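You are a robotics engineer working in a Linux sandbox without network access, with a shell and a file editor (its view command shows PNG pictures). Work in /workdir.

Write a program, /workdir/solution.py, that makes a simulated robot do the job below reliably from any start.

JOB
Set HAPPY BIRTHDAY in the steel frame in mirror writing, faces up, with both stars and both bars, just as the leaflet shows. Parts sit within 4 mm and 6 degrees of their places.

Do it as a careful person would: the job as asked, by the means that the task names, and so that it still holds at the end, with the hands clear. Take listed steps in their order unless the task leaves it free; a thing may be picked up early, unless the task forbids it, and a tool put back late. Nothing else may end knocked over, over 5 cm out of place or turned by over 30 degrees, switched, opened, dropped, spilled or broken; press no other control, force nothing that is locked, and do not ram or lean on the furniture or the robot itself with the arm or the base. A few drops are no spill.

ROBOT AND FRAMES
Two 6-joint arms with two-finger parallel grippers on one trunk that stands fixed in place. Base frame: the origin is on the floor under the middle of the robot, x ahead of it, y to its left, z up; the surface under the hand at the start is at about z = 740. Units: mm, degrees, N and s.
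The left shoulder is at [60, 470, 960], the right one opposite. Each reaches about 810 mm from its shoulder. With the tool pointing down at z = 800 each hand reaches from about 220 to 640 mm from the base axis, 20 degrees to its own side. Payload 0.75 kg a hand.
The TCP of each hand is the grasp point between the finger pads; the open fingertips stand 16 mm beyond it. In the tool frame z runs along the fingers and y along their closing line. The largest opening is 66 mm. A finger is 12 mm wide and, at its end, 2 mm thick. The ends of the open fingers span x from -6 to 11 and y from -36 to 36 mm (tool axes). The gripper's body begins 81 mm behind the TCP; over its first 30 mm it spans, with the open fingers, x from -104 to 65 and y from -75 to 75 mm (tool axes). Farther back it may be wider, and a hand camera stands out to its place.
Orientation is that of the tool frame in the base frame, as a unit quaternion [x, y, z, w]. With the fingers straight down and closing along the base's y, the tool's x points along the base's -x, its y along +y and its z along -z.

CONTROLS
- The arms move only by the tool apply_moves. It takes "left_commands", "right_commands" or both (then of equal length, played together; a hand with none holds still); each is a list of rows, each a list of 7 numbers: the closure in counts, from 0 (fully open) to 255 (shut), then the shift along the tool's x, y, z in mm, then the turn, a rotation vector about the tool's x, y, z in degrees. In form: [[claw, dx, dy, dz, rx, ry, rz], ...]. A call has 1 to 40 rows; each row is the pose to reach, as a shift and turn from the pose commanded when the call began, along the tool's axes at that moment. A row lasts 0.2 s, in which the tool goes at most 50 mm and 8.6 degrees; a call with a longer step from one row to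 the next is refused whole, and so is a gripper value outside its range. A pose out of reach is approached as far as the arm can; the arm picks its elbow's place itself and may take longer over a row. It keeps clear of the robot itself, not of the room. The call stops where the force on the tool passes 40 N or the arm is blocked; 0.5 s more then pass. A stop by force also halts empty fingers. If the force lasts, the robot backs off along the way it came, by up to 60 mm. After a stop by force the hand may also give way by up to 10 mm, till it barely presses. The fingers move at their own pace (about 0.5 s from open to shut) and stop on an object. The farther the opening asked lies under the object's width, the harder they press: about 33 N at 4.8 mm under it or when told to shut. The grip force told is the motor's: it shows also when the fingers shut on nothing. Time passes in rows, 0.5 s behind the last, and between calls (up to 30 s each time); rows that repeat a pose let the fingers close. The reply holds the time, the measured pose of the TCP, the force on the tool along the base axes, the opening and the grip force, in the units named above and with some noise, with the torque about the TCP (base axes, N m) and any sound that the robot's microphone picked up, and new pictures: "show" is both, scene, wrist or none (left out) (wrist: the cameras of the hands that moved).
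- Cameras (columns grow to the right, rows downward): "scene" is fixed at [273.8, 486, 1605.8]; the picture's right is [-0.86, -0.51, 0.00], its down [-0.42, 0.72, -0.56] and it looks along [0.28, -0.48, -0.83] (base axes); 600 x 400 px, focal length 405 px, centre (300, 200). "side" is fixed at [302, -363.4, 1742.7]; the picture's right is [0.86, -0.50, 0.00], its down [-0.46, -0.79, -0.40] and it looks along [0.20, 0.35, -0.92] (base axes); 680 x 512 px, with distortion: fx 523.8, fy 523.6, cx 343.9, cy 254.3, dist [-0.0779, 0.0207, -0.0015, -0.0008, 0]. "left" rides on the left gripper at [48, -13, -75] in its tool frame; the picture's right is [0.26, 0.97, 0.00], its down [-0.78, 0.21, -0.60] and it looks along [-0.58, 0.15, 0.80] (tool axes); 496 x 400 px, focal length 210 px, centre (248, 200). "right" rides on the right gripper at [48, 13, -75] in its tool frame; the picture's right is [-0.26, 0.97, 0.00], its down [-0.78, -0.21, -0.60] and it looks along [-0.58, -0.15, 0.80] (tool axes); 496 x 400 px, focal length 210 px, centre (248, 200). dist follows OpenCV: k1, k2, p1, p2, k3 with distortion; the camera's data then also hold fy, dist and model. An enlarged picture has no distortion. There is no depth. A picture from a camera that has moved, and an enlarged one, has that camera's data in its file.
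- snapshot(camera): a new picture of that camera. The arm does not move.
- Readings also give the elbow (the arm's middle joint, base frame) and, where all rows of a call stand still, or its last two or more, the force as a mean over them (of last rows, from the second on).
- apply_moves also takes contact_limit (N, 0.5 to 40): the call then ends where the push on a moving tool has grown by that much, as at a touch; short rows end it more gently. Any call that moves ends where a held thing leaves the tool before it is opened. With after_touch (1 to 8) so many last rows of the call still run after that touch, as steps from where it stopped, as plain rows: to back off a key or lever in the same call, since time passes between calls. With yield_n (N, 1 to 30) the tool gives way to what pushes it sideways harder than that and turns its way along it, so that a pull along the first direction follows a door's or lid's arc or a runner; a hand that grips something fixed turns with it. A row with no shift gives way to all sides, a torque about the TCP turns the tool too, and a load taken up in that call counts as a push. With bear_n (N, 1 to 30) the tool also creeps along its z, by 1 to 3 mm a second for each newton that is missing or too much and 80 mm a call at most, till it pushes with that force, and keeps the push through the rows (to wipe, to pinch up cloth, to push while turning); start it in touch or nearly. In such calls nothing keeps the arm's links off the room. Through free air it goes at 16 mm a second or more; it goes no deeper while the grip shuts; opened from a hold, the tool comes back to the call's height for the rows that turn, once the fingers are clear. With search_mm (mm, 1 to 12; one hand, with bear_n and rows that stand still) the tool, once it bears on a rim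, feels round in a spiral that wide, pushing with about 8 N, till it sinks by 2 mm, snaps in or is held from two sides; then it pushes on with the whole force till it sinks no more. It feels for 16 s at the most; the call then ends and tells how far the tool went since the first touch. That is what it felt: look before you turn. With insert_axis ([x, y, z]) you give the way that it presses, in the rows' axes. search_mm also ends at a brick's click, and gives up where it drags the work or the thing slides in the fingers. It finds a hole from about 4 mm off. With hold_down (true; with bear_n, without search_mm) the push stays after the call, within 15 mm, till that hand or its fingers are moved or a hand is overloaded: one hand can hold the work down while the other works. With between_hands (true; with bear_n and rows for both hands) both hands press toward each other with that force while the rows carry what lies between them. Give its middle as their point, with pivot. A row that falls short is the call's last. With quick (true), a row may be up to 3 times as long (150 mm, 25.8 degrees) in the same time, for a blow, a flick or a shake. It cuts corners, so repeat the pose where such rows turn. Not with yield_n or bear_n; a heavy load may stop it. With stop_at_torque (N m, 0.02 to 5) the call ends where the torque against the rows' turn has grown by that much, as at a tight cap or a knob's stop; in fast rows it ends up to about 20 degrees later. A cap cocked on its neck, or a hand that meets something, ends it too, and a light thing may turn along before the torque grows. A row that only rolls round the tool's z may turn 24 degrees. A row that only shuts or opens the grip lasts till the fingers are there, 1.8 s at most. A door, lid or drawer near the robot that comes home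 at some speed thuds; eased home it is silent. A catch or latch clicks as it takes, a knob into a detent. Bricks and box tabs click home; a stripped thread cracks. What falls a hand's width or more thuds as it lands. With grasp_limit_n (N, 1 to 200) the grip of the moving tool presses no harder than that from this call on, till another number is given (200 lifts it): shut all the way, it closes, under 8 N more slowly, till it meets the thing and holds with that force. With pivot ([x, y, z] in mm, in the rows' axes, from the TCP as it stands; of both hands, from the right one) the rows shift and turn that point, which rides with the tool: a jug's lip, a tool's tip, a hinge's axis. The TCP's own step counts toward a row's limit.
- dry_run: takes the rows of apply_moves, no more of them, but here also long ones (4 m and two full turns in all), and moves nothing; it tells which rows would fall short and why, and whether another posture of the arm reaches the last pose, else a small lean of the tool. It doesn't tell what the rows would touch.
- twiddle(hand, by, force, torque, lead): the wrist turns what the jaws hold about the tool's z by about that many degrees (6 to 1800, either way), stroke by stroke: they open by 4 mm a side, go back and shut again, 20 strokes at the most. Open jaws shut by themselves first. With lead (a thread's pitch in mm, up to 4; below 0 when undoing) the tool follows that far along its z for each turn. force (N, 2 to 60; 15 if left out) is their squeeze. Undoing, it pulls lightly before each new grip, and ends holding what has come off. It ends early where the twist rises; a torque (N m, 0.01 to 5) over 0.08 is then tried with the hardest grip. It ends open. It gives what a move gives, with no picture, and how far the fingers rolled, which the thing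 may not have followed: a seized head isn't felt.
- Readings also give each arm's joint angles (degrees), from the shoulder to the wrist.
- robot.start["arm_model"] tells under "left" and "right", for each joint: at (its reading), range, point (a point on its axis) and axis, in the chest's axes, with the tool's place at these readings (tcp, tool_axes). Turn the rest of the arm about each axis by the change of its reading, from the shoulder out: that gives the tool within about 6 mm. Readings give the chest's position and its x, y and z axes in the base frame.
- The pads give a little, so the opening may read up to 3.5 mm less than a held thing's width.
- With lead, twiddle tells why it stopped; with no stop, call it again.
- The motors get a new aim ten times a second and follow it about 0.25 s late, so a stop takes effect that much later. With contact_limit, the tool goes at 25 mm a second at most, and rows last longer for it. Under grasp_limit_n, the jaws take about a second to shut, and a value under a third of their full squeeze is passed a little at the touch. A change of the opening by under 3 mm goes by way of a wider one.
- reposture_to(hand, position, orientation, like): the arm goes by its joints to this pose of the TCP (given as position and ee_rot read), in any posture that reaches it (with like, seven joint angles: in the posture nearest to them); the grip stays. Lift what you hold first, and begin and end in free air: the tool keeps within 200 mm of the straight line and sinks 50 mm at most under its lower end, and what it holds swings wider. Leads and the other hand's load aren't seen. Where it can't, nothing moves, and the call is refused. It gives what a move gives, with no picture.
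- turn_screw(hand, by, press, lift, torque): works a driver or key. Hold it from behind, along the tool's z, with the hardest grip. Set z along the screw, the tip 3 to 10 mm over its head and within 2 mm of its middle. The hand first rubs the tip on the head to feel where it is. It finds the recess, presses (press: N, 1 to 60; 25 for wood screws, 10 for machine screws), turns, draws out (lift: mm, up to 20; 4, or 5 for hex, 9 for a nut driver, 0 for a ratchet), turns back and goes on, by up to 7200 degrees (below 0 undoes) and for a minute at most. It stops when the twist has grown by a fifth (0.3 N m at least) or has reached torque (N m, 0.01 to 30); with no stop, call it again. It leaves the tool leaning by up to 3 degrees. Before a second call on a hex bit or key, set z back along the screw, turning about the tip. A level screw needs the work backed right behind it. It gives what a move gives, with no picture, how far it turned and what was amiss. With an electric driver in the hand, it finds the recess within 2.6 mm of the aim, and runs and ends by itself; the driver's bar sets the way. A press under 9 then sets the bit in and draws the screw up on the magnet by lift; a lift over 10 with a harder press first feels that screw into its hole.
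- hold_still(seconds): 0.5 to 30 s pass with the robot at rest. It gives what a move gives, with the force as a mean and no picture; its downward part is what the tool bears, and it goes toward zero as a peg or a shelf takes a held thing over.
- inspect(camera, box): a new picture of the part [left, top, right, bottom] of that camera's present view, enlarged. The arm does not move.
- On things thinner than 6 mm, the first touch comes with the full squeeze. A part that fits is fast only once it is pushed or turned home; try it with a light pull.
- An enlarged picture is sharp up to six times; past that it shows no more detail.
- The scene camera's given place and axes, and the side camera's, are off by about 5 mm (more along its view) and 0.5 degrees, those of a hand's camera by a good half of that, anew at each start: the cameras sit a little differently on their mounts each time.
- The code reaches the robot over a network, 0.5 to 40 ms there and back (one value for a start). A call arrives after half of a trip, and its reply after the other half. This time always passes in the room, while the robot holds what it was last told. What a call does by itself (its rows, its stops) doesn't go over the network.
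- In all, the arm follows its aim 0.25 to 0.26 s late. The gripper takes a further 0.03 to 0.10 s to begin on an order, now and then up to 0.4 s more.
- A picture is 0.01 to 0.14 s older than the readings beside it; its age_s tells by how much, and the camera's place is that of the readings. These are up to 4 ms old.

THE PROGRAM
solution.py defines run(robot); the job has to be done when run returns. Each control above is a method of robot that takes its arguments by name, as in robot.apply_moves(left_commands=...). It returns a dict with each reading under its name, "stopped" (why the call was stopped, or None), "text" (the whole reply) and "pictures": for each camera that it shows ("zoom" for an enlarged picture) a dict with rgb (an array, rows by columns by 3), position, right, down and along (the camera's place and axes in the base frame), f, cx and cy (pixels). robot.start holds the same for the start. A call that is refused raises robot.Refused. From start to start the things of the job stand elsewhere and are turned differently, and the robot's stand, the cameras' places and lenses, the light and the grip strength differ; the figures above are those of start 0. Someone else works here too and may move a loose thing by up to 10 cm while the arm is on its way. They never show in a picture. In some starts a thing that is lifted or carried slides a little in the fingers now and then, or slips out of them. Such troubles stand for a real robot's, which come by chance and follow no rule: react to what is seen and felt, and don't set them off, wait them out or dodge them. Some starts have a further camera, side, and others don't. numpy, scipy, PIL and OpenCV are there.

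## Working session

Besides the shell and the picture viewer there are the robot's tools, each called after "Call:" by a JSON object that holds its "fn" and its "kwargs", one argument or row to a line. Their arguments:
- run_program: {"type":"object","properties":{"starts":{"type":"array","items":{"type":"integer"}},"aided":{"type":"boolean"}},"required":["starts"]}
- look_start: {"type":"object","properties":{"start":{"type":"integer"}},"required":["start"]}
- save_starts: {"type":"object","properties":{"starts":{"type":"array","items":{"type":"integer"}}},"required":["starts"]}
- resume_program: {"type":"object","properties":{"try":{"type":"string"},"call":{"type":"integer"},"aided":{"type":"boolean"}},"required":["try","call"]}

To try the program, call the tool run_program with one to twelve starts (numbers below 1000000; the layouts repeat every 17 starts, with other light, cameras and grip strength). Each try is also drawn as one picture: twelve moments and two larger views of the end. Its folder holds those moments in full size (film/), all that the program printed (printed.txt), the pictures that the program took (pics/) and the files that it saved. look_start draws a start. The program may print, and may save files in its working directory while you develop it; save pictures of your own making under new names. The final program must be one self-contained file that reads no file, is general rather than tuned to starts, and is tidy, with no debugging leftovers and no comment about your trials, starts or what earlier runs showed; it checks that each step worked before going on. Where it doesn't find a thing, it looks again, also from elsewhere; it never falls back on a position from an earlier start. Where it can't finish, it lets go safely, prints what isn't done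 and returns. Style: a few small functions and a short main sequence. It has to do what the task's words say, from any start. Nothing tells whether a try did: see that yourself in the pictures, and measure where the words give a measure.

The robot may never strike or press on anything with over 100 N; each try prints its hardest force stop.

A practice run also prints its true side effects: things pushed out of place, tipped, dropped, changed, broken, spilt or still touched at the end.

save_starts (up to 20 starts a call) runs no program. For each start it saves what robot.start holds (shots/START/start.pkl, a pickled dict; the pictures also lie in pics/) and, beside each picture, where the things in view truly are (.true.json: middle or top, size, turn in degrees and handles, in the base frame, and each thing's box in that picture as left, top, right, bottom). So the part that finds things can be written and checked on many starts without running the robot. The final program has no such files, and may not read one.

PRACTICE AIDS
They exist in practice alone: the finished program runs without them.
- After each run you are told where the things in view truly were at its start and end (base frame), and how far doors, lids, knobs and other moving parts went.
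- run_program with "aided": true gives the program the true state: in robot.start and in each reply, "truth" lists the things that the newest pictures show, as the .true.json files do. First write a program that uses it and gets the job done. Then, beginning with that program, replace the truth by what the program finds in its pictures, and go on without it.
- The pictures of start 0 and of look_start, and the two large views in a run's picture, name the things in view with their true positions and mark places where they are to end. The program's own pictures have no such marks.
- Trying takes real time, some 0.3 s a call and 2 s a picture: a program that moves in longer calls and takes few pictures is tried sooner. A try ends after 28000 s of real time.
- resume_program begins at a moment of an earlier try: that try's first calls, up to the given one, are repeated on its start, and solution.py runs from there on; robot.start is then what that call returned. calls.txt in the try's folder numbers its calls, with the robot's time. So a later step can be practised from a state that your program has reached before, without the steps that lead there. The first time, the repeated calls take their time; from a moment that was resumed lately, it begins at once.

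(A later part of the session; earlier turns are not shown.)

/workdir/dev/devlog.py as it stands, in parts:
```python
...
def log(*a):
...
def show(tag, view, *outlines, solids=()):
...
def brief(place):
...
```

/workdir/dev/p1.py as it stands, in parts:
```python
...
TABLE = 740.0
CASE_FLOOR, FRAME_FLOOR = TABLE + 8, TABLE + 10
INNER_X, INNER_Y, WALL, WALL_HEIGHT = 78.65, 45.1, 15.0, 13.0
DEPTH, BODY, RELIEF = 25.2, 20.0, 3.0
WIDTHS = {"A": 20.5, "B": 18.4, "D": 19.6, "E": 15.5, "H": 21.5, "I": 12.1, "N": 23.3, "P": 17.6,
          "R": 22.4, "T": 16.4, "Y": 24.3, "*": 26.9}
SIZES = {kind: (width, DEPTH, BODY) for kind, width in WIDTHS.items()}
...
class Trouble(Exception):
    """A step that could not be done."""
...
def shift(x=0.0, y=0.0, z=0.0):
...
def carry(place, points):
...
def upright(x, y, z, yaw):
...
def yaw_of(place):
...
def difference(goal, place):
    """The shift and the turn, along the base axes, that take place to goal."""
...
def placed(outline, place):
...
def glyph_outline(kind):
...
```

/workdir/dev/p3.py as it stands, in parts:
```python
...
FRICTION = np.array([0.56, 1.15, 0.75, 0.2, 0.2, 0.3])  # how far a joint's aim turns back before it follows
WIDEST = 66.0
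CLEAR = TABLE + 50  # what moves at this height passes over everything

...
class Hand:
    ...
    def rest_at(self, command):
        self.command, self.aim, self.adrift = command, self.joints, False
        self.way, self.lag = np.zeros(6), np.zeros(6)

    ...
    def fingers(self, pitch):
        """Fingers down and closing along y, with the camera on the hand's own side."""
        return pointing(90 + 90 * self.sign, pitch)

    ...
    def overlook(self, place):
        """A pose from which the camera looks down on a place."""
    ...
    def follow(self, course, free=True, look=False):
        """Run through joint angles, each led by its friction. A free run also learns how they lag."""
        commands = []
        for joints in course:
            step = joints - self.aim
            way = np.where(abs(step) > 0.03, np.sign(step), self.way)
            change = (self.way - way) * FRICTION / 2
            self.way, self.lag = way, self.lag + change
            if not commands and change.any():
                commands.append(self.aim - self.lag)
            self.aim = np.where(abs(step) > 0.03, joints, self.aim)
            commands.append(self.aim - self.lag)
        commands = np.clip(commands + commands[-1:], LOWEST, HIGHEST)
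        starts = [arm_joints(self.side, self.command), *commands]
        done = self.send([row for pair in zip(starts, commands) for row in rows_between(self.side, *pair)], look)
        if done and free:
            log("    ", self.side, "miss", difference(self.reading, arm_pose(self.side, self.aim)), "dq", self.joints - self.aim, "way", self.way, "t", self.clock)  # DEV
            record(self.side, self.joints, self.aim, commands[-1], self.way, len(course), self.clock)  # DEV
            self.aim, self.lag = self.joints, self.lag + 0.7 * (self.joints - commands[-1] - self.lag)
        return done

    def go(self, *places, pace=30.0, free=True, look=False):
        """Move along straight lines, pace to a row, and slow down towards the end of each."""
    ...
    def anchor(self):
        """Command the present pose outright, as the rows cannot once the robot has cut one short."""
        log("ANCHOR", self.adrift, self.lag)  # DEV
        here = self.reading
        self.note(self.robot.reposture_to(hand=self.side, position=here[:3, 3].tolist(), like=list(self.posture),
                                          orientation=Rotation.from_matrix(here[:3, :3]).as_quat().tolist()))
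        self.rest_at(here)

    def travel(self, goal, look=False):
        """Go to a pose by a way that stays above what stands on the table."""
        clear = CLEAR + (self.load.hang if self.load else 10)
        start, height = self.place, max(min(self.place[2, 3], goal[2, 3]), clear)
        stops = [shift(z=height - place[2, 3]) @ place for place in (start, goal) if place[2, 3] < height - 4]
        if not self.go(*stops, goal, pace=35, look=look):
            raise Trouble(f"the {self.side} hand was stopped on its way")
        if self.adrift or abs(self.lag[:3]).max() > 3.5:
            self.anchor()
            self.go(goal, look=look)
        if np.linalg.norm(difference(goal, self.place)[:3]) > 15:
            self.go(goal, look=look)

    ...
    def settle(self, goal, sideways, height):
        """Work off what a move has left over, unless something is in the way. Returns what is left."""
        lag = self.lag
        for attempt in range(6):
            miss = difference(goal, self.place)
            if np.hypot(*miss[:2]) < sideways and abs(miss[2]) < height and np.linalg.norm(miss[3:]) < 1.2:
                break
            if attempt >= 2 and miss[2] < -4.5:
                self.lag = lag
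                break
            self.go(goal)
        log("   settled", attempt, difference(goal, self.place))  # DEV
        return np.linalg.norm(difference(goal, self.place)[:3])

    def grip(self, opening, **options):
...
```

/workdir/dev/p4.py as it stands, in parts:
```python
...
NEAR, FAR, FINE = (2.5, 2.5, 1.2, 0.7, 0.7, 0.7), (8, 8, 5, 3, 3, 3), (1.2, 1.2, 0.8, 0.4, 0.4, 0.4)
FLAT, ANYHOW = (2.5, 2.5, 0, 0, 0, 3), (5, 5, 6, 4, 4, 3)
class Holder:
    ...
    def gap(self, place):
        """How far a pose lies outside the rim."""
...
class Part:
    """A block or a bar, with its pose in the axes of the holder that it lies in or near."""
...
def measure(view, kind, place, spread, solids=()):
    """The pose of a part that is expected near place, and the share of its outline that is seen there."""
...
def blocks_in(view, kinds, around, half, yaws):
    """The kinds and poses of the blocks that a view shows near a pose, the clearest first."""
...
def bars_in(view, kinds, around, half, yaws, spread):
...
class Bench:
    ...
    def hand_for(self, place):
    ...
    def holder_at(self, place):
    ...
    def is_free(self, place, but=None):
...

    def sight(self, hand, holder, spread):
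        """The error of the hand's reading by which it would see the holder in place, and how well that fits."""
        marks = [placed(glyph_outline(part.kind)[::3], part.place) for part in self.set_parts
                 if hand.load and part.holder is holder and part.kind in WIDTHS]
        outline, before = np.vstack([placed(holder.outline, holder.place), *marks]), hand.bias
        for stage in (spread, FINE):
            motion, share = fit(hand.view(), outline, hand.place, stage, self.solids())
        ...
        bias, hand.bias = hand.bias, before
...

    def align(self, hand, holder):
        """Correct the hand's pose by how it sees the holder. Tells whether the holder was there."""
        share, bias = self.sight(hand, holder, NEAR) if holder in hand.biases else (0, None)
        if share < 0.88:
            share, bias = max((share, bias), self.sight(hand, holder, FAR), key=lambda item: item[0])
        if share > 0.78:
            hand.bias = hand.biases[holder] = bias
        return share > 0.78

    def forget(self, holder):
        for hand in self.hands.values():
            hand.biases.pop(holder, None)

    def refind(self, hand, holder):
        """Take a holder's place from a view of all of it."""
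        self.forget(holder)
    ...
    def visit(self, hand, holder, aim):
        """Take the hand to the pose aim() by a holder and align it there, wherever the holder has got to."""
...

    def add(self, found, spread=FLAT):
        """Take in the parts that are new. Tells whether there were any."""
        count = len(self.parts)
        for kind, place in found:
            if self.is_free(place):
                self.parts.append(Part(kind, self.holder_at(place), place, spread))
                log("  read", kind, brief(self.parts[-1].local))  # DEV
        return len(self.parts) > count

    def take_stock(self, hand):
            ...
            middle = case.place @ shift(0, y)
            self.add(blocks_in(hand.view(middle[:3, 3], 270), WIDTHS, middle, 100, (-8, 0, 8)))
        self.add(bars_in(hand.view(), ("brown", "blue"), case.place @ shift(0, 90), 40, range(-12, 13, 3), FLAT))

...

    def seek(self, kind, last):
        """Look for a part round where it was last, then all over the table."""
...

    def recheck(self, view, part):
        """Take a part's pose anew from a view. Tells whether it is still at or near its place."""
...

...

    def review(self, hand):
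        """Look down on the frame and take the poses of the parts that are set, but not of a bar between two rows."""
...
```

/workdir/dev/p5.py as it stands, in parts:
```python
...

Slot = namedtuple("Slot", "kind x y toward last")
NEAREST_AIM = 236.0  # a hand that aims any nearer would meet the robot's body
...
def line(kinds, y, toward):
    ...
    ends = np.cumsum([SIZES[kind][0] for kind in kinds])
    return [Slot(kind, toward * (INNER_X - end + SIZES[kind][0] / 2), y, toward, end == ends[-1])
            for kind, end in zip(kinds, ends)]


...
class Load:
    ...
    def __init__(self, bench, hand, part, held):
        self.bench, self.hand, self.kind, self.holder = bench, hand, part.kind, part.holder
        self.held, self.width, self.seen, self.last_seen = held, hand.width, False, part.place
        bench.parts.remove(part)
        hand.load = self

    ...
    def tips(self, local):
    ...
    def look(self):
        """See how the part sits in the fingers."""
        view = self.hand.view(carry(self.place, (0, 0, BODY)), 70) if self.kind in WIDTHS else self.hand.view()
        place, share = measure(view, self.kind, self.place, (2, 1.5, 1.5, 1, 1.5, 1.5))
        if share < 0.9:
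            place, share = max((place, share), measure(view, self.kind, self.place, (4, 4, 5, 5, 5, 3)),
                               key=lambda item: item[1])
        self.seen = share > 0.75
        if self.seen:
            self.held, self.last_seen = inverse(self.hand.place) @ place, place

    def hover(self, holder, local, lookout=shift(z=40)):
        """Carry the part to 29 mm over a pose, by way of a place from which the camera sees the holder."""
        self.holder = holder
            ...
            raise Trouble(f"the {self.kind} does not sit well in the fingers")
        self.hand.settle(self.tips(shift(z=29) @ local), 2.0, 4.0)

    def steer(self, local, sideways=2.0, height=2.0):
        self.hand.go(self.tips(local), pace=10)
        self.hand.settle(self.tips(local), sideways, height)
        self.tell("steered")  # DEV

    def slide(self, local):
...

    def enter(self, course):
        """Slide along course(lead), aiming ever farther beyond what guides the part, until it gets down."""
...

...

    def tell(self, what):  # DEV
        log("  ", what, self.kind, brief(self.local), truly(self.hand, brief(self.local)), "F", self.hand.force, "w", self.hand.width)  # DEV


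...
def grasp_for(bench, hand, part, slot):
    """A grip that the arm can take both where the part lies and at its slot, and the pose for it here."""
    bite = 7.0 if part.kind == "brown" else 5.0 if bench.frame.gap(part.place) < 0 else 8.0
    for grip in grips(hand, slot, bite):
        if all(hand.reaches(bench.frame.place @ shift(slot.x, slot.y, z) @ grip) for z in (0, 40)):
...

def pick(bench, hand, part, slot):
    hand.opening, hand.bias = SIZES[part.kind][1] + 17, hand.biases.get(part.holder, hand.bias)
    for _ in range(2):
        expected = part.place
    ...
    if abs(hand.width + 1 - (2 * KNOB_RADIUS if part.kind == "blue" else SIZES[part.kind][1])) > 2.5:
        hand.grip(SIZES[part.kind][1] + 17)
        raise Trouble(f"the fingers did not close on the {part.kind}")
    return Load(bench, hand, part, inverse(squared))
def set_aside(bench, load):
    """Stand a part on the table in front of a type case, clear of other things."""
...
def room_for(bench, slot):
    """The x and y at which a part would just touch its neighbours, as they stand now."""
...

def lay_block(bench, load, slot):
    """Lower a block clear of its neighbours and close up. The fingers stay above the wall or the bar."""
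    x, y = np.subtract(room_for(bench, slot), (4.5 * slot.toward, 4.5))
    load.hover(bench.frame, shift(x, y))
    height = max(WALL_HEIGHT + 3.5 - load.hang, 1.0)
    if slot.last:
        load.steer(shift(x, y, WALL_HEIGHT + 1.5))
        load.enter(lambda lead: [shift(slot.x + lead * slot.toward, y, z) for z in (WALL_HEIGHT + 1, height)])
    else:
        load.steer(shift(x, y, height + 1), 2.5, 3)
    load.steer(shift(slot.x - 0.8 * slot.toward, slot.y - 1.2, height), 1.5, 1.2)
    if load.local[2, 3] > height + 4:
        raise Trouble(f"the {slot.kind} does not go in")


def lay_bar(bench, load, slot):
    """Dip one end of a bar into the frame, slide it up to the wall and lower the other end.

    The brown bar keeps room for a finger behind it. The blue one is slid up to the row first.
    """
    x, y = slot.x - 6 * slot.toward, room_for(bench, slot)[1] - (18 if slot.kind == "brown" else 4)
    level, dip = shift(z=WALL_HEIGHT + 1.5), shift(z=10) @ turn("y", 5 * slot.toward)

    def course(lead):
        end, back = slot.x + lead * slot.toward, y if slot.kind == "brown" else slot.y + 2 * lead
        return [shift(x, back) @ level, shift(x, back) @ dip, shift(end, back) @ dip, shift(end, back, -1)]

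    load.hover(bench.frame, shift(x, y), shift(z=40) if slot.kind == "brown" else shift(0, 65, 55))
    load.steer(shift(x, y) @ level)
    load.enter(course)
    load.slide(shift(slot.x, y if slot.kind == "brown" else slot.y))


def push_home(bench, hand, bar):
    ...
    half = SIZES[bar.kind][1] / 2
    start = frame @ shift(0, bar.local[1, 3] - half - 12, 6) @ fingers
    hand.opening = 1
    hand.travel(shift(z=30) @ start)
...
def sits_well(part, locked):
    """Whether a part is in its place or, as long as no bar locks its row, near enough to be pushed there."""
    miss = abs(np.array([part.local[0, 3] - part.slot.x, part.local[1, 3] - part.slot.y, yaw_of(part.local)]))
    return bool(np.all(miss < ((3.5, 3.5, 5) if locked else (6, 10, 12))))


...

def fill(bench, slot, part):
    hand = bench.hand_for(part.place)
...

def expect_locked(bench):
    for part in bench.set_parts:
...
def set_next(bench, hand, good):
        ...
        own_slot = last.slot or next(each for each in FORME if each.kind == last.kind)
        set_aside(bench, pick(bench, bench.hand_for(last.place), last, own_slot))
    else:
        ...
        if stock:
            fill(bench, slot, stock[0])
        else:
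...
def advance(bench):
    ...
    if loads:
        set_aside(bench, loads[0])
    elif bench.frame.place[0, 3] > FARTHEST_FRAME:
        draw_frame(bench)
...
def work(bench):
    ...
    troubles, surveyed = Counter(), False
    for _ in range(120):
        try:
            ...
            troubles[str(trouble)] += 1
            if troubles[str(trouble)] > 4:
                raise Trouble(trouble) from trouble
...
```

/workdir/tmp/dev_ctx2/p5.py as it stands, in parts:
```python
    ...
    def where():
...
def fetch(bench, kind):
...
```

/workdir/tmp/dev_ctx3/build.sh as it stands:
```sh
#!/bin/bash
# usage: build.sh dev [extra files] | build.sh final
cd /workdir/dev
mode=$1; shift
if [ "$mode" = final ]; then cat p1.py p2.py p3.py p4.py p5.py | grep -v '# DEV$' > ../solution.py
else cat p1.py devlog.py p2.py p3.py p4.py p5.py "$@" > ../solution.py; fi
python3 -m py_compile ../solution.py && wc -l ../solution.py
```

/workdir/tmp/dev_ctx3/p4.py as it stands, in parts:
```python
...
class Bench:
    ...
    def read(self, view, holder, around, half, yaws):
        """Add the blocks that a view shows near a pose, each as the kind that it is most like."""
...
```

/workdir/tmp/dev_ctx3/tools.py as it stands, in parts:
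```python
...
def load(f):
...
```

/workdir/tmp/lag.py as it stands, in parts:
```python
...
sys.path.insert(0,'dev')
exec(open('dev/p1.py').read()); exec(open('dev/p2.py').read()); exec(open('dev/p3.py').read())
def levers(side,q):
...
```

```bash
cd /workdir && cp -r dev tmp/dev_019
python3 - <<'E'
p='dev/p3.py'; s=open(p).read()
def rep(a,b):
    global s
    assert s.count(a)==1,(s.count(a),a)
    s=s.replace(a,b)
rep("CLEAR = TABLE + 50 ","CLEAR = TABLE + 55 ")
rep("self.way, self.lag = np.zeros(6), np.zeros(6)","self.way, self.sag = np.zeros(6), np.zeros(6)")
rep('''"""Fingers down and closing along y, with the camera on the hand's own side."""''','''"""Fingers down and closing along y, with the wrist leaning towards the hand's own side."""''')
rep('''        """Run through joint angles, each led by its friction. A free run also learns how they lag."""
        commands = []
        for joints in course:
            step = joints - self.aim
            way = np.where(abs(step) > 0.03, np.sign(step), self.way)
            change = (self.way - way) * FRICTION / 2
            self.way, self.lag = way, self.lag + change
            if not commands and change.any():
                commands.append(self.aim - self.lag)
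            self.aim = np.where(abs(step) > 0.03, joints, self.aim)
            commands.append(self.aim - self.lag)
''','''        """Run through joint angles, each led by its friction. A free run also learns how they sag."""
        commands = []
        for joints in course:
            moving = abs(joints - self.aim) > 0.03
            way = np.where(moving, np.sign(joints - self.aim), self.way)
            lead = way * FRICTION / 2 - self.sag
            if not commands and np.any(way != self.way):
                commands.append(self.aim + lead)
            self.aim, self.way = np.where(moving, joints, self.aim), way
            commands.append(self.aim + lead)
''')
rep('''            self.aim, self.lag = self.joints, self.lag + 0.7 * (self.joints - commands[-1] - self.lag)
        return done
''','''            self.aim, self.sag = self.joints, self.sag + 0.7 * (self.joints - commands[-1] + lead)
        return done

    def relax(self):
        """Stop pressing on whatever the hand touches."""
        self.aim, self.way = self.joints, np.zeros(6)
        self.follow([self.aim], free=False)
''')
rep('''log("ANCHOR", self.adrift, self.lag)''','''log("ANCHOR", self.adrift, self.sag)''')
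rep('''        """Go to a pose by a way that stays above what stands on the table."""
        clear = CLEAR + (self.load.hang if self.load else 10)
        start, height = self.place, max(min(self.place[2, 3], goal[2, 3]), clear)
        stops = [shift(z=height - place[2, 3]) @ place for place in (start, goal) if place[2, 3] < height - 4]
        if not self.go(*stops, goal, pace=35, look=look):
            raise Trouble(f"the {self.side} hand was stopped on its way")
        if self.adrift or abs(self.lag[:3]).max() > 3.5:
''','''        """Rise clear of what stands on the table, then go to a pose and come down on it from above."""
        clear = CLEAR + (self.load.hang if self.load else 5)
        for _ in range(3):
            if self.place[2, 3] < clear - 10:
                self.go(shift(z=clear - self.place[2, 3]) @ self.place, pace=15)
        stops = [shift(z=clear - goal[2, 3]) @ goal] if goal[2, 3] < clear - 4 else []
        if not self.go(*stops, goal, pace=35, look=look):
            raise Trouble(f"the {self.side} hand was stopped on its way")
        if self.adrift or abs(self.sag[:3]).max() > 3.5:
''')
rep('''        lag = self.lag
        for attempt in range(6):
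            miss = difference(goal, self.place)
            if np.hypot(*miss[:2]) < sideways and abs(miss[2]) < height and np.linalg.norm(miss[3:]) < 1.2:
                break
            if attempt >= 2 and miss[2] < -4.5:
                self.lag = lag
                break
            self.go(goal)
''','''        sag = self.sag
        for attempt in range(7):
            miss = difference(goal, self.place)
            if np.hypot(*miss[:2]) < sideways and abs(miss[2]) < height and np.linalg.norm(miss[3:]) < 1.2:
                break
            if attempt == 6 or attempt >= 2 and miss[2] < -4.5:
                self.sag = sag
                self.relax()
                break
            self.go(goal)
''')
open(p,'w').write(s)

p='dev/p4.py'; s=open(p).read()
rep('''    def sight(self, hand, holder, spread):
        """The error of the hand's reading by which it would see the holder in place, and how well that fits."""
        marks = [placed(glyph_outline(part.kind)[::3], part.place) for part in self.set_parts
                 if hand.load and part.holder is holder and part.kind in WIDTHS]
''','''    def sight(self, hand, holder, spread, marks=()):
        """The error of the hand's reading by which it would see the holder in place, and how well that fits."""
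''')
rep('''        """Correct the hand's pose by how it sees the holder. Tells whether the holder was there."""
        share, bias = self.sight(hand, holder, NEAR) if holder in hand.biases else (0, None)
        if share < 0.88:
            share, bias = max((share, bias), self.sight(hand, holder, FAR), key=lambda item: item[0])
        if share > 0.78:
            hand.bias = hand.biases[holder] = bias
        return share > 0.78
''','''        """Correct the hand's pose by how it sees the holder. Tells whether the holder was there.

        A full hand hides much of the frame, so the letters that are set serve as marks too.
        """
        letters = [placed(glyph_outline(part.kind)[::3], part.place) for part in self.set_parts
                   if hand.load and part.holder is holder and part.kind in WIDTHS]
        share, bias = 0, None
        for spread, marks in [(NEAR, letters), (FAR, letters), (NEAR, [])][holder not in hand.biases:]:
            if share < 0.86:
                share, bias = max((share, bias), self.sight(hand, holder, spread, marks), key=lambda item: item[0])
        if share > 0.78:
            hand.bias = hand.biases[holder] = bias
        return share > 0.78
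''')
rep('''    def add(self, found, spread=FLAT):
        """Take in the parts that are new. Tells whether there were any."""
        count = len(self.parts)
        for kind, place in found:
            if self.is_free(place):
                self.parts.append(Part(kind, self.holder_at(place), place, spread))
                log("  read", kind, brief(self.parts[-1].local))  # DEV
        return len(self.parts) > count
''','''    def add(self, holder, found, spread=FLAT):
        for kind, place in found:
            if self.is_free(place):
                self.parts.append(Part(kind, holder, place, spread))
                log("  read", kind, brief(self.parts[-1].local))  # DEV
''')
rep("self.add(blocks_in(","self.add(case, blocks_in(")
rep("self.add(bars_in(","self.add(case, bars_in(")
a=s.index("    def seek(self"); b=s.index("    def recheck(")
s=s[:a]+'''    def spot(self, kind, x, y, yaw):
        """Look down on a point. Returns the nearest holder and the pose of a part not yet known, if one is seen."""
        around = upright(max(x, 280), max(y, -450), TABLE, yaw)
        hand, holder = self.hand_for(around), self.holder_at(around)
        around[2, 3], hand.opening = holder.place[2, 3] if holder.gap(around) < 0 else TABLE, WIDEST
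        with suppress(OutOfReach):
            self.visit(hand, holder, lambda: hand.overlook(around))
            view = hand.view(around[:3, 3], 270) if kind in WIDTHS else hand.view()
            show("seek", view)  # DEV
            for yaws in (range(-36, 37, 6), range(42, 320, 6)) if kind in WIDTHS else (range(-90, 90, 3),):
                for _, place in (blocks_in(view, [kind], around, 110, yaws) if kind in WIDTHS
                                 else bars_in(view, [kind], around, 110, yaws, ANYHOW)):
                    if self.is_free(place):
                        return holder, place
        return holder, None

    def seek(self, kind, last):
        """Look for a part round where it was last, then all over the table."""
        ring = last[:2, 3] + [(0, 0), (70, 0), (0, 70), (0, -70), (-70, 0)]
        grid = itertools.product((290, 410, 530, 640), range(-450, 451, 130))
        for point in (*ring, *sorted(grid, key=lambda point: np.linalg.norm(point - last[:2, 3]))):
            holder, place = self.spot(kind, *point, yaw_of(last))
            if place is not None:
                holder, place = self.spot(kind, *place[:2, 3], yaw_of(place))
            if place is not None:
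                return self.add(holder, [(kind, place)], ANYHOW)
        raise Trouble(f"the {kind} was not found")

'''+s[b:]
open(p,'w').write(s)

p='dev/p5.py'; s=open(p).read()
rep('''Slot = namedtuple("Slot", "kind x y toward last")''','''Slot = namedtuple("Slot", "kind x y toward")''')
rep('''    return [Slot(kind, toward * (INNER_X - end + SIZES[kind][0] / 2), y, toward, end == ends[-1])
            for kind, end in zip(kinds, ends)]''','''    return [Slot(kind, toward * (INNER_X - end + SIZES[kind][0] / 2), y, toward) for kind, end in zip(kinds, ends)]''')
rep('''        self.held, self.width, self.seen, self.last_seen = held, hand.width, False, part.place
''','''        self.held, self.width, self.seen, self.last_seen = held, hand.width, False, part.place
        self.slots = []
''')
rep('''        view = self.hand.view(carry(self.place, (0, 0, BODY)), 70) if self.kind in WIDTHS else self.hand.view()
        place, share = measure(view, self.kind, self.place, (2, 1.5, 1.5, 1, 1.5, 1.5))
        if share < 0.9:
            place, share = max((place, share), measure(view, self.kind, self.place, (4, 4, 5, 5, 5, 3)),
                               key=lambda item: item[1])
        self.seen = share > 0.75
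''','''        if self.kind in WIDTHS:
            view = self.hand.view(carry(self.place, (0, 0, BODY)), 95)
            spreads = (2, 1, 1.5, 0.4, 0.4, 0.7), (5, 1.5, 5, 1, 5, 1)
        else:
            view, spreads = self.hand.view(), ((2, 1.5, 1.5, 1, 1.5, 1.5), (4, 4, 5, 5, 5, 3))
        place, share = measure(view, self.kind, self.place, spreads[0])
        if share < 0.8:
            place, share = max((place, share), measure(view, self.kind, self.place, spreads[1]), key=lambda item: item[1])
        self.seen = share > 0.7
''')
rep("def hover(self, holder, local, lookout=shift(z=40)):","def hover(self, holder, local, lookout=shift(z=45)):")
rep('''        self.hand.settle(self.tips(shift(z=29) @ local), 2.0, 4.0)
''','''        self.hand.settle(self.tips(shift(z=31) @ local), 2.0, 4.0)
''')
rep("to 29 mm over a pose","to just over a pose")
rep("    def steer(self, local, sideways=2.0, height=2.0):\n        self.hand.go(self.tips(local), pace=10)\n        self.hand.settle(self.tips(local), sideways, height)\n",
    "    def steer(self, local):\n        self.hand.go(self.tips(local), pace=10)\n        self.hand.settle(self.tips(local), 2.5, 2.0)\n")
a=s.index("    def enter(self"); b=s.index("    def tell(")
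s=s[:a]+'''    def sink(self, local):
        """Slide to a pose, aiming lower while the part stays high. Tells whether it is down in the frame."""
        extra = 0.0
        for _ in range(3):
            self.slide(shift(z=-extra) @ local)
            miss = self.local[2, 3] - local[2, 3]
            if miss < 2.5 or extra >= 8:
                break
            extra = min(extra + miss, 8)
        return miss < 4.5

    def enter(self, course):
        """Slide along course(lead), aiming ever farther beyond what guides the part, until it gets down."""
        for lead in (4, 8, 12):
            *approach, end = course(lead)
            for local in approach:
                self.slide(local)
            if self.sink(end):
                return
        self.stuck()

    def stuck(self):
        self.hand.relax()
        raise Trouble(f"the {self.kind} does not go in")

    def release(self, slot=None):
        """Let go and draw the fingers up."""
        hand = self.hand
        hand.relax()
        self.tell("relaxed")  # DEV
        place = upright(*self.place[:2, 3], FRAME_FLOOR if slot else TABLE, yaw_of(self.place))
        part = Part(self.kind, self.holder, place, FLAT if slot else ANYHOW)
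        part.slot, hand.load = slot, None
        self.bench.parts.append(part)
        hand.grip(self.width + {"brown": 9, "blue": 24}.get(self.kind, 13))
        hand.go(shift(z=40) @ hand.place, pace=12)

'''+s[b:]
rep('''    bite = 7.0 if part.kind == "brown" else 5.0 if bench.frame.gap(part.place) < 0 else 8.0
''','''    bite = 7.0 if part.kind == "brown" else 4.5 if bench.frame.gap(part.place) < 0 else 8.0
''')
rep('''    hand.opening, hand.bias = SIZES[part.kind][1] + 17, hand.biases.get(part.holder, hand.bias)
''','''    opening = SIZES[part.kind][1] + (10 if bench.frame.gap(part.place) < 0 else 17)
    hand.opening, hand.bias = opening, hand.biases.get(part.holder, hand.bias)
''')
rep("        hand.grip(SIZES[part.kind][1] + 17)\n","        hand.grip(opening)\n")
a=s.index("def lay_block("); b=s.index("def lay_bar(")
s=s[:a]+'''def lay_block(bench, load, slot):
    """Lower a block well clear of its neighbours and slide it up to the last one; a bar closes the row later.

    Where there is no room for that, it slides over the wall, pushes the row together and then goes down.
    """
    x, y = room_for(bench, slot)[0] - 6 * slot.toward, slot.y - (7 if slot.y > 0 else 10)
    height = max(WALL_HEIGHT + 2.5 - load.hang, 1.0)
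    load.hover(bench.frame, shift(x, y))
    if abs(x) + WIDTHS[slot.kind] / 2 > INNER_X - 4 and x * slot.toward < 0:
        load.steer(shift(x, y, WALL_HEIGHT + 2))
        load.enter(lambda lead: [shift(slot.x + lead * slot.toward, y, z) for z in (WALL_HEIGHT, height)])
        return
    load.steer(shift(x, y, height + 0.5))
    if load.local[2, 3] > height + 5:
        load.stuck()
    for lead in (1, 4, 7):
        load.sink(shift(slot.x + lead * slot.toward, y, height))
        if (slot.x - load.local[0, 3]) * slot.toward < 2:
            break


'''+s[b:]
rep('''shift(z=40) if slot.kind == "brown" else shift(0, 65, 55))''','''shift(z=45) if slot.kind == "brown" else shift(0, 65, 55))''')
rep('''        end, back = slot.x + lead * slot.toward, y if slot.kind == "brown" else slot.y + 2 * lead
''','''        end, back = slot.x + (lead + 1) * slot.toward, y if slot.kind == "brown" else slot.y + 2 * lead + 2
''')
rep('''shift(end, back, -1)]''','''shift(end, back)]''')
rep('''    load.enter(course)
    load.slide(shift(slot.x, y if slot.kind == "brown" else slot.y))
''','''    load.enter(course)
''')
rep('''(18 if slot.kind == "brown" else 4)''','''(17 if slot.kind == "brown" else 5)''')
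rep('''    start = frame @ shift(0, bar.local[1, 3] - half - 12, 6) @ fingers
''','''    start = frame @ shift(0, max(bar.local[1, 3] - half - 12, (bar.local[1, 3] - half - INNER_Y) / 2), 6) @ fingers
''')
rep('''    miss = abs(np.array([part.local[0, 3] - part.slot.x, part.local[1, 3] - part.slot.y, yaw_of(part.local)]))
    return bool(np.all(miss < ((3.5, 3.5, 5) if locked else (6, 10, 12))))
''','''    miss = abs(np.array([part.local[0, 3] - part.slot.x, part.local[1, 3] - part.slot.y, yaw_of(part.local)]))
    return bool(np.all(miss < ((3.5, 3.5, 5) if locked else (12, 23, 15))))
''')
a=s.index("def fill("); b=s.index("def expect_locked(")
s=s[:a]+'''def fetch(bench, slot, part):
    """Pick a part up for a slot. It gets three tries there before it is set aside."""
    hand = bench.hand_for(part.place)
    if bench.frame not in hand.biases:
        bench.review(hand)
    bench.reviewed = bench.frame.gap(part.place) > 10
    pick(bench, hand, part, slot).slots = [slot] * 3


def lay(bench, load):
    slot, bench.reviewed = load.slots.pop(), False
    (lay_block if slot.kind in WIDTHS else lay_bar)(bench, load, slot)
    load.release(slot)
    if slot.kind == "blue":
        expect_locked(bench)


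'''+s[b:]
rep("set_aside(bench, pick(bench, bench.hand_for(last.place), last, own_slot))","pick(bench, bench.hand_for(last.place), last, own_slot)")
rep("fill(bench, slot, stock[0])","fetch(bench, slot, stock[0])")
rep('''        set_aside(bench, loads[0])
    elif''','''        (lay if loads[0].slots else set_aside)(bench, loads[0])
    elif''')
rep("for _ in range(120):","for _ in range(180):")
rep("if troubles[str(trouble)] > 4:","if troubles[str(trouble)] > 6:")
open(p,'w').write(s)
E
grep -n 'lag' dev/*.py | head; dev/build.sh dev; sed -n '/^def lay_bar/,/^def pinch/p' dev/p5.py
```

```text
1401 ../solution.py
def lay_bar(bench, load, slot):
    """Dip one end of a bar into the frame, slide it up to the wall and lower the other end.

    The brown bar keeps room for a finger behind it. The blue one is slid up to the row first.
    """
    x, y = slot.x - 6 * slot.toward, room_for(bench, slot)[1] - (17 if slot.kind == "brown" else 5)
    level, dip = shift(z=WALL_HEIGHT + 1.5), shift(z=10) @ turn("y", 5 * slot.toward)

    def course(lead):
        end, back = slot.x + (lead + 1) * slot.toward, y if slot.kind == "brown" else slot.y + 2 * lead + 2
        return [shift(x, back) @ level, shift(x, back) @ dip, shift(end, back) @ dip, shift(end, back)]

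    load.hover(bench.frame, shift(x, y), shift(z=45) if slot.kind == "brown" else shift(0, 65, 55))
    load.steer(shift(x, y) @ level)
    load.enter(course)


def push_home(bench, hand, bar):
    """Push a bar, and the row behind it, against the far wall with the shut fingers."""
    frame, fingers = bench.frame.place, hand.fingers(15)
    half = SIZES[bar.kind][1] / 2
    start = frame @ shift(0, max(bar.local[1, 3] - half - 12, (bar.local[1, 3] - half - INNER_Y) / 2), 6) @ fingers
    hand.opening = 1
    hand.travel(shift(z=30) @ start)
    hand.settle(shift(z=30) @ start, 2.5, 4)
    hand.go(start, pace=12)
    hand.go(frame @ shift(0, bar.slot.y - half + 4, 6) @ fingers, pace=4, free=False)
    log("pushed", brief(inverse(frame) @ hand.place))  # DEV
    hand.go(start, shift(z=30) @ start, pace=12)


def pinch_frame(bench, hand):
```

Call:
{"fn": "run_program", "kwargs": {
  "starts": [6,15,17,18,20,21]
}}

```text
start 6: the program ran to its end; ended at 569 s after 355 calls; force stops 0; side effects: none; picture: runs/020_start6/film.png
truly, at the start (base frame, mm): steel type frame middle [562.0, -64.0, 751.0], turned -84.0 degrees; star ornament middle [467.0, -257.0, 760.0], turned -87.0 degrees; wood letter h middle [535.0, 135.0, 760.0], turned -90.0 degrees; wood letter a middle [597.0, 275.0, 760.0], turned -90.0 degrees; wood letter p middle [591.0, -252.0, 760.0], turned -87.0 degrees; wood letter p middle [594.0, -322.0, 760.0], turned -87.0 degrees; wood letter y middle [532.0, -325.0, 760.0], turned -87.0 degrees; star ornament middle [470.0, -327.0, 760.0], turned -87.0 degrees; wood letter b middle [597.0, 135.0, 760.0], turned -90.0 degrees; wood letter i middle [473.0, 205.0, 760.0], turned -90.0 degrees; wood letter r middle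 [597.0, -392.0, 760.0], turned -87.0 degrees; wood letter t middle [529.0, -255.0, 760.0], turned -87.0 degrees; wood letter h middle [473.0, 275.0, 760.0], turned -90.0 degrees; wood letter d middle [535.0, 275.0, 760.0], turned -90.0 degrees; wood letter a middle [597.0, 205.0, 760.0], turned -90.0 degrees; wood letter y middle [535.0, -395.0, 760.0], turned -87.0 degrees
truly, at the end (base frame, mm): steel type frame middle [326.0, -51.0, 751.0], turned -102.0 degrees; star ornament middle [371.0, 6.0, 761.0], turned -102.0 degrees; wood letter h middle [316.0, -47.0, 761.0], turned -102.0 degrees; wood letter a middle [324.0, -7.0, 761.0], turned -102.0 degrees; wood letter p middle [361.0, -40.0, 761.0], turned -102.0 degrees; wood letter p middle [358.0, -57.0, 761.0], turned -102.0 degrees; wood letter y middle [366.0, -19.0, 761.0], turned -102.0 degrees; star ornament middle [345.0, -120.0, 761.0], turned -102.0 degrees; wood letter b middle [301.0, -116.0, 761.0], turned -102.0 degrees; wood letter i middle [304.0, -101.0, 761.0], turned -102.0 degrees; wood letter r middle [308.0, -84.0, 761.0], turned -102.0 degrees; wood letter t middle [312.0, -65.0, 761.0], turned -102.0 degrees; wood letter h middle [350.0, -97.0, 761.0], turned -102.0 degrees; wood letter d middle [320.0, -27.0, 761.0], turned -102.0 degrees; wood letter a middle [354.0, -76.0, 761.0], turned -102.0 degrees; wood letter y middle [328.0, 15.0, 761.0], turned -102.0 degrees

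start 15: the program ran to its end; ended at 583 s after 370 calls; force stops 0; side effects: none; picture: runs/020_start15/film.png
truly, at the start (base frame, mm): steel type frame middle [565.0, -70.0, 751.0], turned -82.0 degrees; star ornament middle [455.0, -288.0, 760.0], turned -84.0 degrees; wood letter h middle [522.0, 119.0, 760.0], turned -94.0 degrees; wood letter a middle [594.0, 254.0, 760.0], turned -94.0 degrees; wood letter p middle [578.0, -275.0, 760.0], turned -84.0 degrees; wood letter p middle [586.0, -344.0, 760.0], turned -84.0 degrees; wood letter y middle [524.0, -351.0, 760.0], turned -84.0 degrees; star ornament middle [462.0, -358.0, 760.0], turned -84.0 degrees; wood letter b middle [584.0, 114.0, 760.0], turned -94.0 degrees; wood letter i middle [465.0, 193.0, 760.0], turned -94.0 degrees; wood letter r middle [593.0, -414.0, 760.0], turned -84.0 degrees; wood letter t middle [516.0, -282.0, 760.0], turned -84.0 degrees; wood letter h middle [470.0, 263.0, 760.0], turned -94.0 degrees; wood letter d middle [532.0, 258.0, 760.0], turned -94.0 degrees; wood letter a middle [589.0, 184.0, 760.0], turned -94.0 degrees; wood letter y middle [532.0, -421.0, 760.0], turned -84.0 degrees
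truly, at the end (base frame, mm): steel type frame middle [313.0, -61.0, 751.0], turned -102.0 degrees; star ornament middle [357.0, -5.0, 761.0], turned -102.0 degrees; wood letter h middle [302.0, -56.0, 761.0], turned -102.0 degrees; wood letter a middle [311.0, -16.0, 761.0], turned -102.0 degrees; wood letter p middle [344.0, -68.0, 761.0], turned -102.0 degrees; wood letter p middle [348.0, -51.0, 761.0], turned -102.0 degrees; wood letter y middle [315.0, 6.0, 761.0], turned -102.0 degrees; star ornament middle [331.0, -131.0, 761.0], turned -102.0 degrees; wood letter b middle [288.0, -126.0, 761.0], turned -102.0 degrees; wood letter i middle [291.0, -111.0, 761.0], turned -102.0 degrees; wood letter r middle [294.0, -94.0, 761.0], turned -102.0 degrees; wood letter t middle [298.0, -75.0, 761.0], turned -102.0 degrees; wood letter h middle [336.0, -107.0, 761.0], turned -102.0 degrees; wood letter d middle [307.0, -36.0, 761.0], turned -102.0 degrees; wood letter a middle [340.0, -86.0, 761.0], turned -102.0 degrees; wood letter y middle [352.0, -30.0, 761.0], turned -102.0 degrees

start 17: the program ran to its end; ended at 1560 s after 694 calls; force stops 0; side effects: none; picture: runs/020_start17/film.png
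truly, at the start (base frame, mm): steel type frame middle [589.0, -50.0, 751.0], turned -60.0 degrees; star ornament middle [463.0, -283.0, 760.0], turned -83.0 degrees; wood letter h middle [521.0, 166.0, 760.0], turned -94.0 degrees; wood letter a middle [593.0, 301.0, 760.0], turned -94.0 degrees; wood letter p middle [586.0, -267.0, 760.0], turned -83.0 degrees; wood letter p middle [595.0, -337.0, 760.0], turned -83.0 degrees; wood letter y middle [533.0, -344.0, 760.0], turned -83.0 degrees; star ornament middle [472.0, -352.0, 760.0], turned -83.0 degrees; wood letter b middle [582.0, 161.0, 760.0], turned -94.0 degrees; wood letter i middle [464.0, 241.0, 760.0], turned -94.0 degrees; wood letter r middle [604.0, -406.0, 760.0], turned -83.0 degrees; wood letter t middle [525.0, -275.0, 760.0], turned -83.0 degrees; wood letter h middle [469.0, 310.0, 760.0], turned -94.0 degrees; wood letter d middle [531.0, 306.0, 760.0], turned -94.0 degrees; wood letter a middle [588.0, 231.0, 760.0], turned -94.0 degrees; wood letter y middle [542.0, -414.0, 760.0], turned -83.0 degrees
truly, at the end (base frame, mm): steel type frame middle [339.0, 2.0, 751.0], turned -85.0 degrees; star ornament middle [366.0, 70.0, 761.0], turned -85.0 degrees; wood letter h middle [328.0, 5.0, 761.0], turned -85.0 degrees; wood letter a middle [373.0, -13.0, 761.0], turned -85.0 degrees; wood letter p middle [370.0, 23.0, 761.0], turned -85.0 degrees; wood letter p middle [371.0, 6.0, 761.0], turned -85.0 degrees; wood letter y middle [368.0, 44.0, 761.0], turned -85.0 degrees; star ornament middle [377.0, -58.0, 761.0], turned -85.0 degrees; wood letter b middle [334.0, -67.0, 761.0], turned -85.0 degrees; wood letter i middle [333.0, -52.0, 761.0], turned -85.0 degrees; wood letter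 r middle [331.0, -35.0, 761.0], turned -85.0 degrees; wood letter t middle [329.0, -15.0, 761.0], turned -85.0 degrees; wood letter h middle [375.0, -34.0, 761.0], turned -85.0 degrees; wood letter d middle [326.0, 25.0, 761.0], turned -85.0 degrees; wood letter a middle [324.0, 45.0, 761.0], turned -85.0 degrees; wood letter y middle [322.0, 68.0, 761.0], turned -85.0 degrees
Not done: the blue was not found. Not in place: blue

start 18: the program ran to its end; ended at 568 s after 354 calls; force stops 0; side effects: none; picture: runs/020_start18/film.png
truly, at the start (base frame, mm): steel type frame middle [575.0, -39.0, 751.0], turned -110.0 degrees; star ornament middle [477.0, -255.0, 760.0], turned -102.0 degrees; wood letter h middle [533.0, 161.0, 760.0], turned -87.0 degrees; wood letter a middle [589.0, 304.0, 760.0], turned -87.0 degrees; wood letter p middle [598.0, -281.0, 760.0], turned -102.0 degrees; wood letter p middle [583.0, -350.0, 760.0], turned -102.0 degrees; wood letter y middle [523.0, -337.0, 760.0], turned -102.0 degrees; star ornament middle [462.0, -324.0, 760.0], turned -102.0 degrees; wood letter b middle [595.0, 164.0, 760.0], turned -87.0 degrees; wood letter i middle [468.0, 228.0, 760.0], turned -87.0 degrees; wood letter r middle [569.0, -418.0, 760.0], turned -102.0 degrees; wood letter t middle [537.0, -268.0, 760.0], turned -102.0 degrees; wood letter h middle [465.0, 298.0, 760.0], turned -87.0 degrees; wood letter d middle [527.0, 301.0, 760.0], turned -87.0 degrees; wood letter a middle [592.0, 234.0, 760.0], turned -87.0 degrees; wood letter y middle [508.0, -405.0, 760.0], turned -102.0 degrees
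truly, at the end (base frame, mm): steel type frame middle [322.0, -23.0, 751.0], turned -99.0 degrees; star ornament middle [364.0, 36.0, 761.0], turned -99.0 degrees; wood letter h middle [312.0, -19.0, 761.0], turned -99.0 degrees; wood letter a middle [318.0, 21.0, 761.0], turned -99.0 degrees; wood letter p middle [357.0, -10.0, 761.0], turned -99.0 degrees; wood letter p middle [354.0, -28.0, 761.0], turned -99.0 degrees; wood letter y middle [321.0, 43.0, 761.0], turned -99.0 degrees; star ornament middle [345.0, -92.0, 761.0], turned -99.0 degrees; wood letter b middle [301.0, -90.0, 761.0], turned -99.0 degrees; wood letter i middle [303.0, -75.0, 761.0], turned -99.0 degrees; wood letter r middle [306.0, -57.0, 761.0], turned -99.0 degrees; wood letter t middle [309.0, -38.0, 761.0], turned -99.0 degrees; wood letter h middle [348.0, -67.0, 761.0], turned -99.0 degrees; wood letter d middle [315.0, 1.0, 761.0], turned -99.0 degrees; wood letter a middle [352.0, -47.0, 761.0], turned -99.0 degrees; wood letter y middle [360.0, 10.0, 761.0], turned -99.0 degrees

start 20: the program ran to its end; ended at 570 s after 363 calls; force stops 0; side effects: none; picture: runs/020_start20/film.png
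truly, at the start (base frame, mm): steel type frame middle [513.0, -38.0, 751.0], turned -88.0 degrees; star ornament middle [475.0, -228.0, 760.0], turned -101.0 degrees; wood letter h middle [533.0, 152.0, 760.0], turned -91.0 degrees; wood letter a middle [599.0, 290.0, 760.0], turned -91.0 degrees; wood letter p middle [597.0, -251.0, 760.0], turned -101.0 degrees; wood letter p middle [584.0, -319.0, 760.0], turned -101.0 degrees; wood letter y middle [523.0, -308.0, 760.0], turned -101.0 degrees; star ornament middle [462.0, -297.0, 760.0], turned -101.0 degrees; wood letter b middle [595.0, 151.0, 760.0], turned -91.0 degrees; wood letter i middle [473.0, 224.0, 760.0], turned -91.0 degrees; wood letter r middle [571.0, -388.0, 760.0], turned -101.0 degrees; wood letter t middle [536.0, -239.0, 760.0], turned -101.0 degrees; wood letter h middle [475.0, 294.0, 760.0], turned -91.0 degrees; wood letter d middle [537.0, 292.0, 760.0], turned -91.0 degrees; wood letter a middle [597.0, 220.0, 760.0], turned -91.0 degrees; wood letter y middle [510.0, -377.0, 760.0], turned -101.0 degrees
truly, at the end (base frame, mm): steel type frame middle [335.0, -11.0, 751.0], turned -96.0 degrees; star ornament middle [361.0, -78.0, 761.0], turned -96.0 degrees; wood letter h middle [324.0, -8.0, 761.0], turned -96.0 degrees; wood letter a middle [328.0, 32.0, 761.0], turned -96.0 degrees; wood letter p middle [369.0, 3.0, 761.0], turned -96.0 degrees; wood letter p middle [367.0, -14.0, 761.0], turned -96.0 degrees; wood letter y middle [331.0, 55.0, 761.0], turned -96.0 degrees; star ornament middle [374.0, 50.0, 761.0], turned -96.0 degrees; wood letter b middle [317.0, -79.0, 761.0], turned -96.0 degrees; wood letter i middle [318.0, -63.0, 761.0], turned -96.0 degrees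; wood letter r middle [320.0, -46.0, 761.0], turned -96.0 degrees; wood letter t middle [322.0, -27.0, 761.0], turned -96.0 degrees; wood letter h middle [363.0, -54.0, 761.0], turned -96.0 degrees; wood letter d middle [326.0, 13.0, 761.0], turned -96.0 degrees; wood letter a middle [365.0, -33.0, 761.0], turned -96.0 degrees; wood letter y middle [371.0, 24.0, 761.0], turned -96.0 degrees

start 21: the program ran to its end; ended at 576 s after 360 calls; force stops 0; side effects: none; picture: runs/020_start21/film.png
truly, at the start (base frame, mm): steel type frame middle [608.0, -59.0, 751.0], turned -120.0 degrees; star ornament middle [462.0, -288.0, 760.0], turned -81.0 degrees; wood letter h middle [540.0, 119.0, 760.0], turned -87.0 degrees; wood letter a middle [594.0, 263.0, 760.0], turned -87.0 degrees; wood letter p middle [585.0, -269.0, 760.0], turned -81.0 degrees; wood letter p middle [595.0, -338.0, 760.0], turned -81.0 degrees; wood letter y middle [534.0, -348.0, 760.0], turned -81.0 degrees; star ornament middle [473.0, -357.0, 760.0], turned -81.0 degrees; wood letter b middle [602.0, 123.0, 760.0], turned -87.0 degrees; wood letter i middle [474.0, 186.0, 760.0], turned -87.0 degrees; wood letter r middle [606.0, -407.0, 760.0], turned -81.0 degrees; wood letter t middle [523.0, -278.0, 760.0], turned -81.0 degrees; wood letter h middle [470.0, 256.0, 760.0], turned -87.0 degrees; wood letter d middle [532.0, 259.0, 760.0], turned -87.0 degrees; wood letter a middle [598.0, 193.0, 760.0], turned -87.0 degrees; wood letter y middle [545.0, -417.0, 760.0], turned -81.0 degrees
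truly, at the end (base frame, mm): steel type frame middle [325.0, -40.0, 751.0], turned -98.0 degrees; star ornament middle [366.0, 20.0, 761.0], turned -98.0 degrees; wood letter h middle [314.0, -36.0, 761.0], turned -98.0 degrees; wood letter a middle [320.0, 4.0, 761.0], turned -98.0 degrees; wood letter p middle [359.0, -27.0, 761.0], turned -98.0 degrees; wood letter p middle [357.0, -44.0, 761.0], turned -98.0 degrees; wood letter y middle [362.0, -6.0, 761.0], turned -98.0 degrees; star ornament middle [348.0, -108.0, 761.0], turned -98.0 degrees; wood letter b middle [305.0, -107.0, 761.0], turned -98.0 degrees; wood letter i middle [307.0, -92.0, 761.0], turned -98.0 degrees; wood letter r middle [309.0, -75.0, 761.0], turned -98.0 degrees; wood letter t middle [312.0, -55.0, 761.0], turned -98.0 degrees; wood letter h middle [352.0, -84.0, 761.0], turned -98.0 degrees; wood letter d middle [317.0, -16.0, 761.0], turned -98.0 degrees; wood letter a middle [354.0, -63.0, 761.0], turned -98.0 degrees; wood letter y middle [323.0, 26.0, 761.0], turned -98.0 degrees
```

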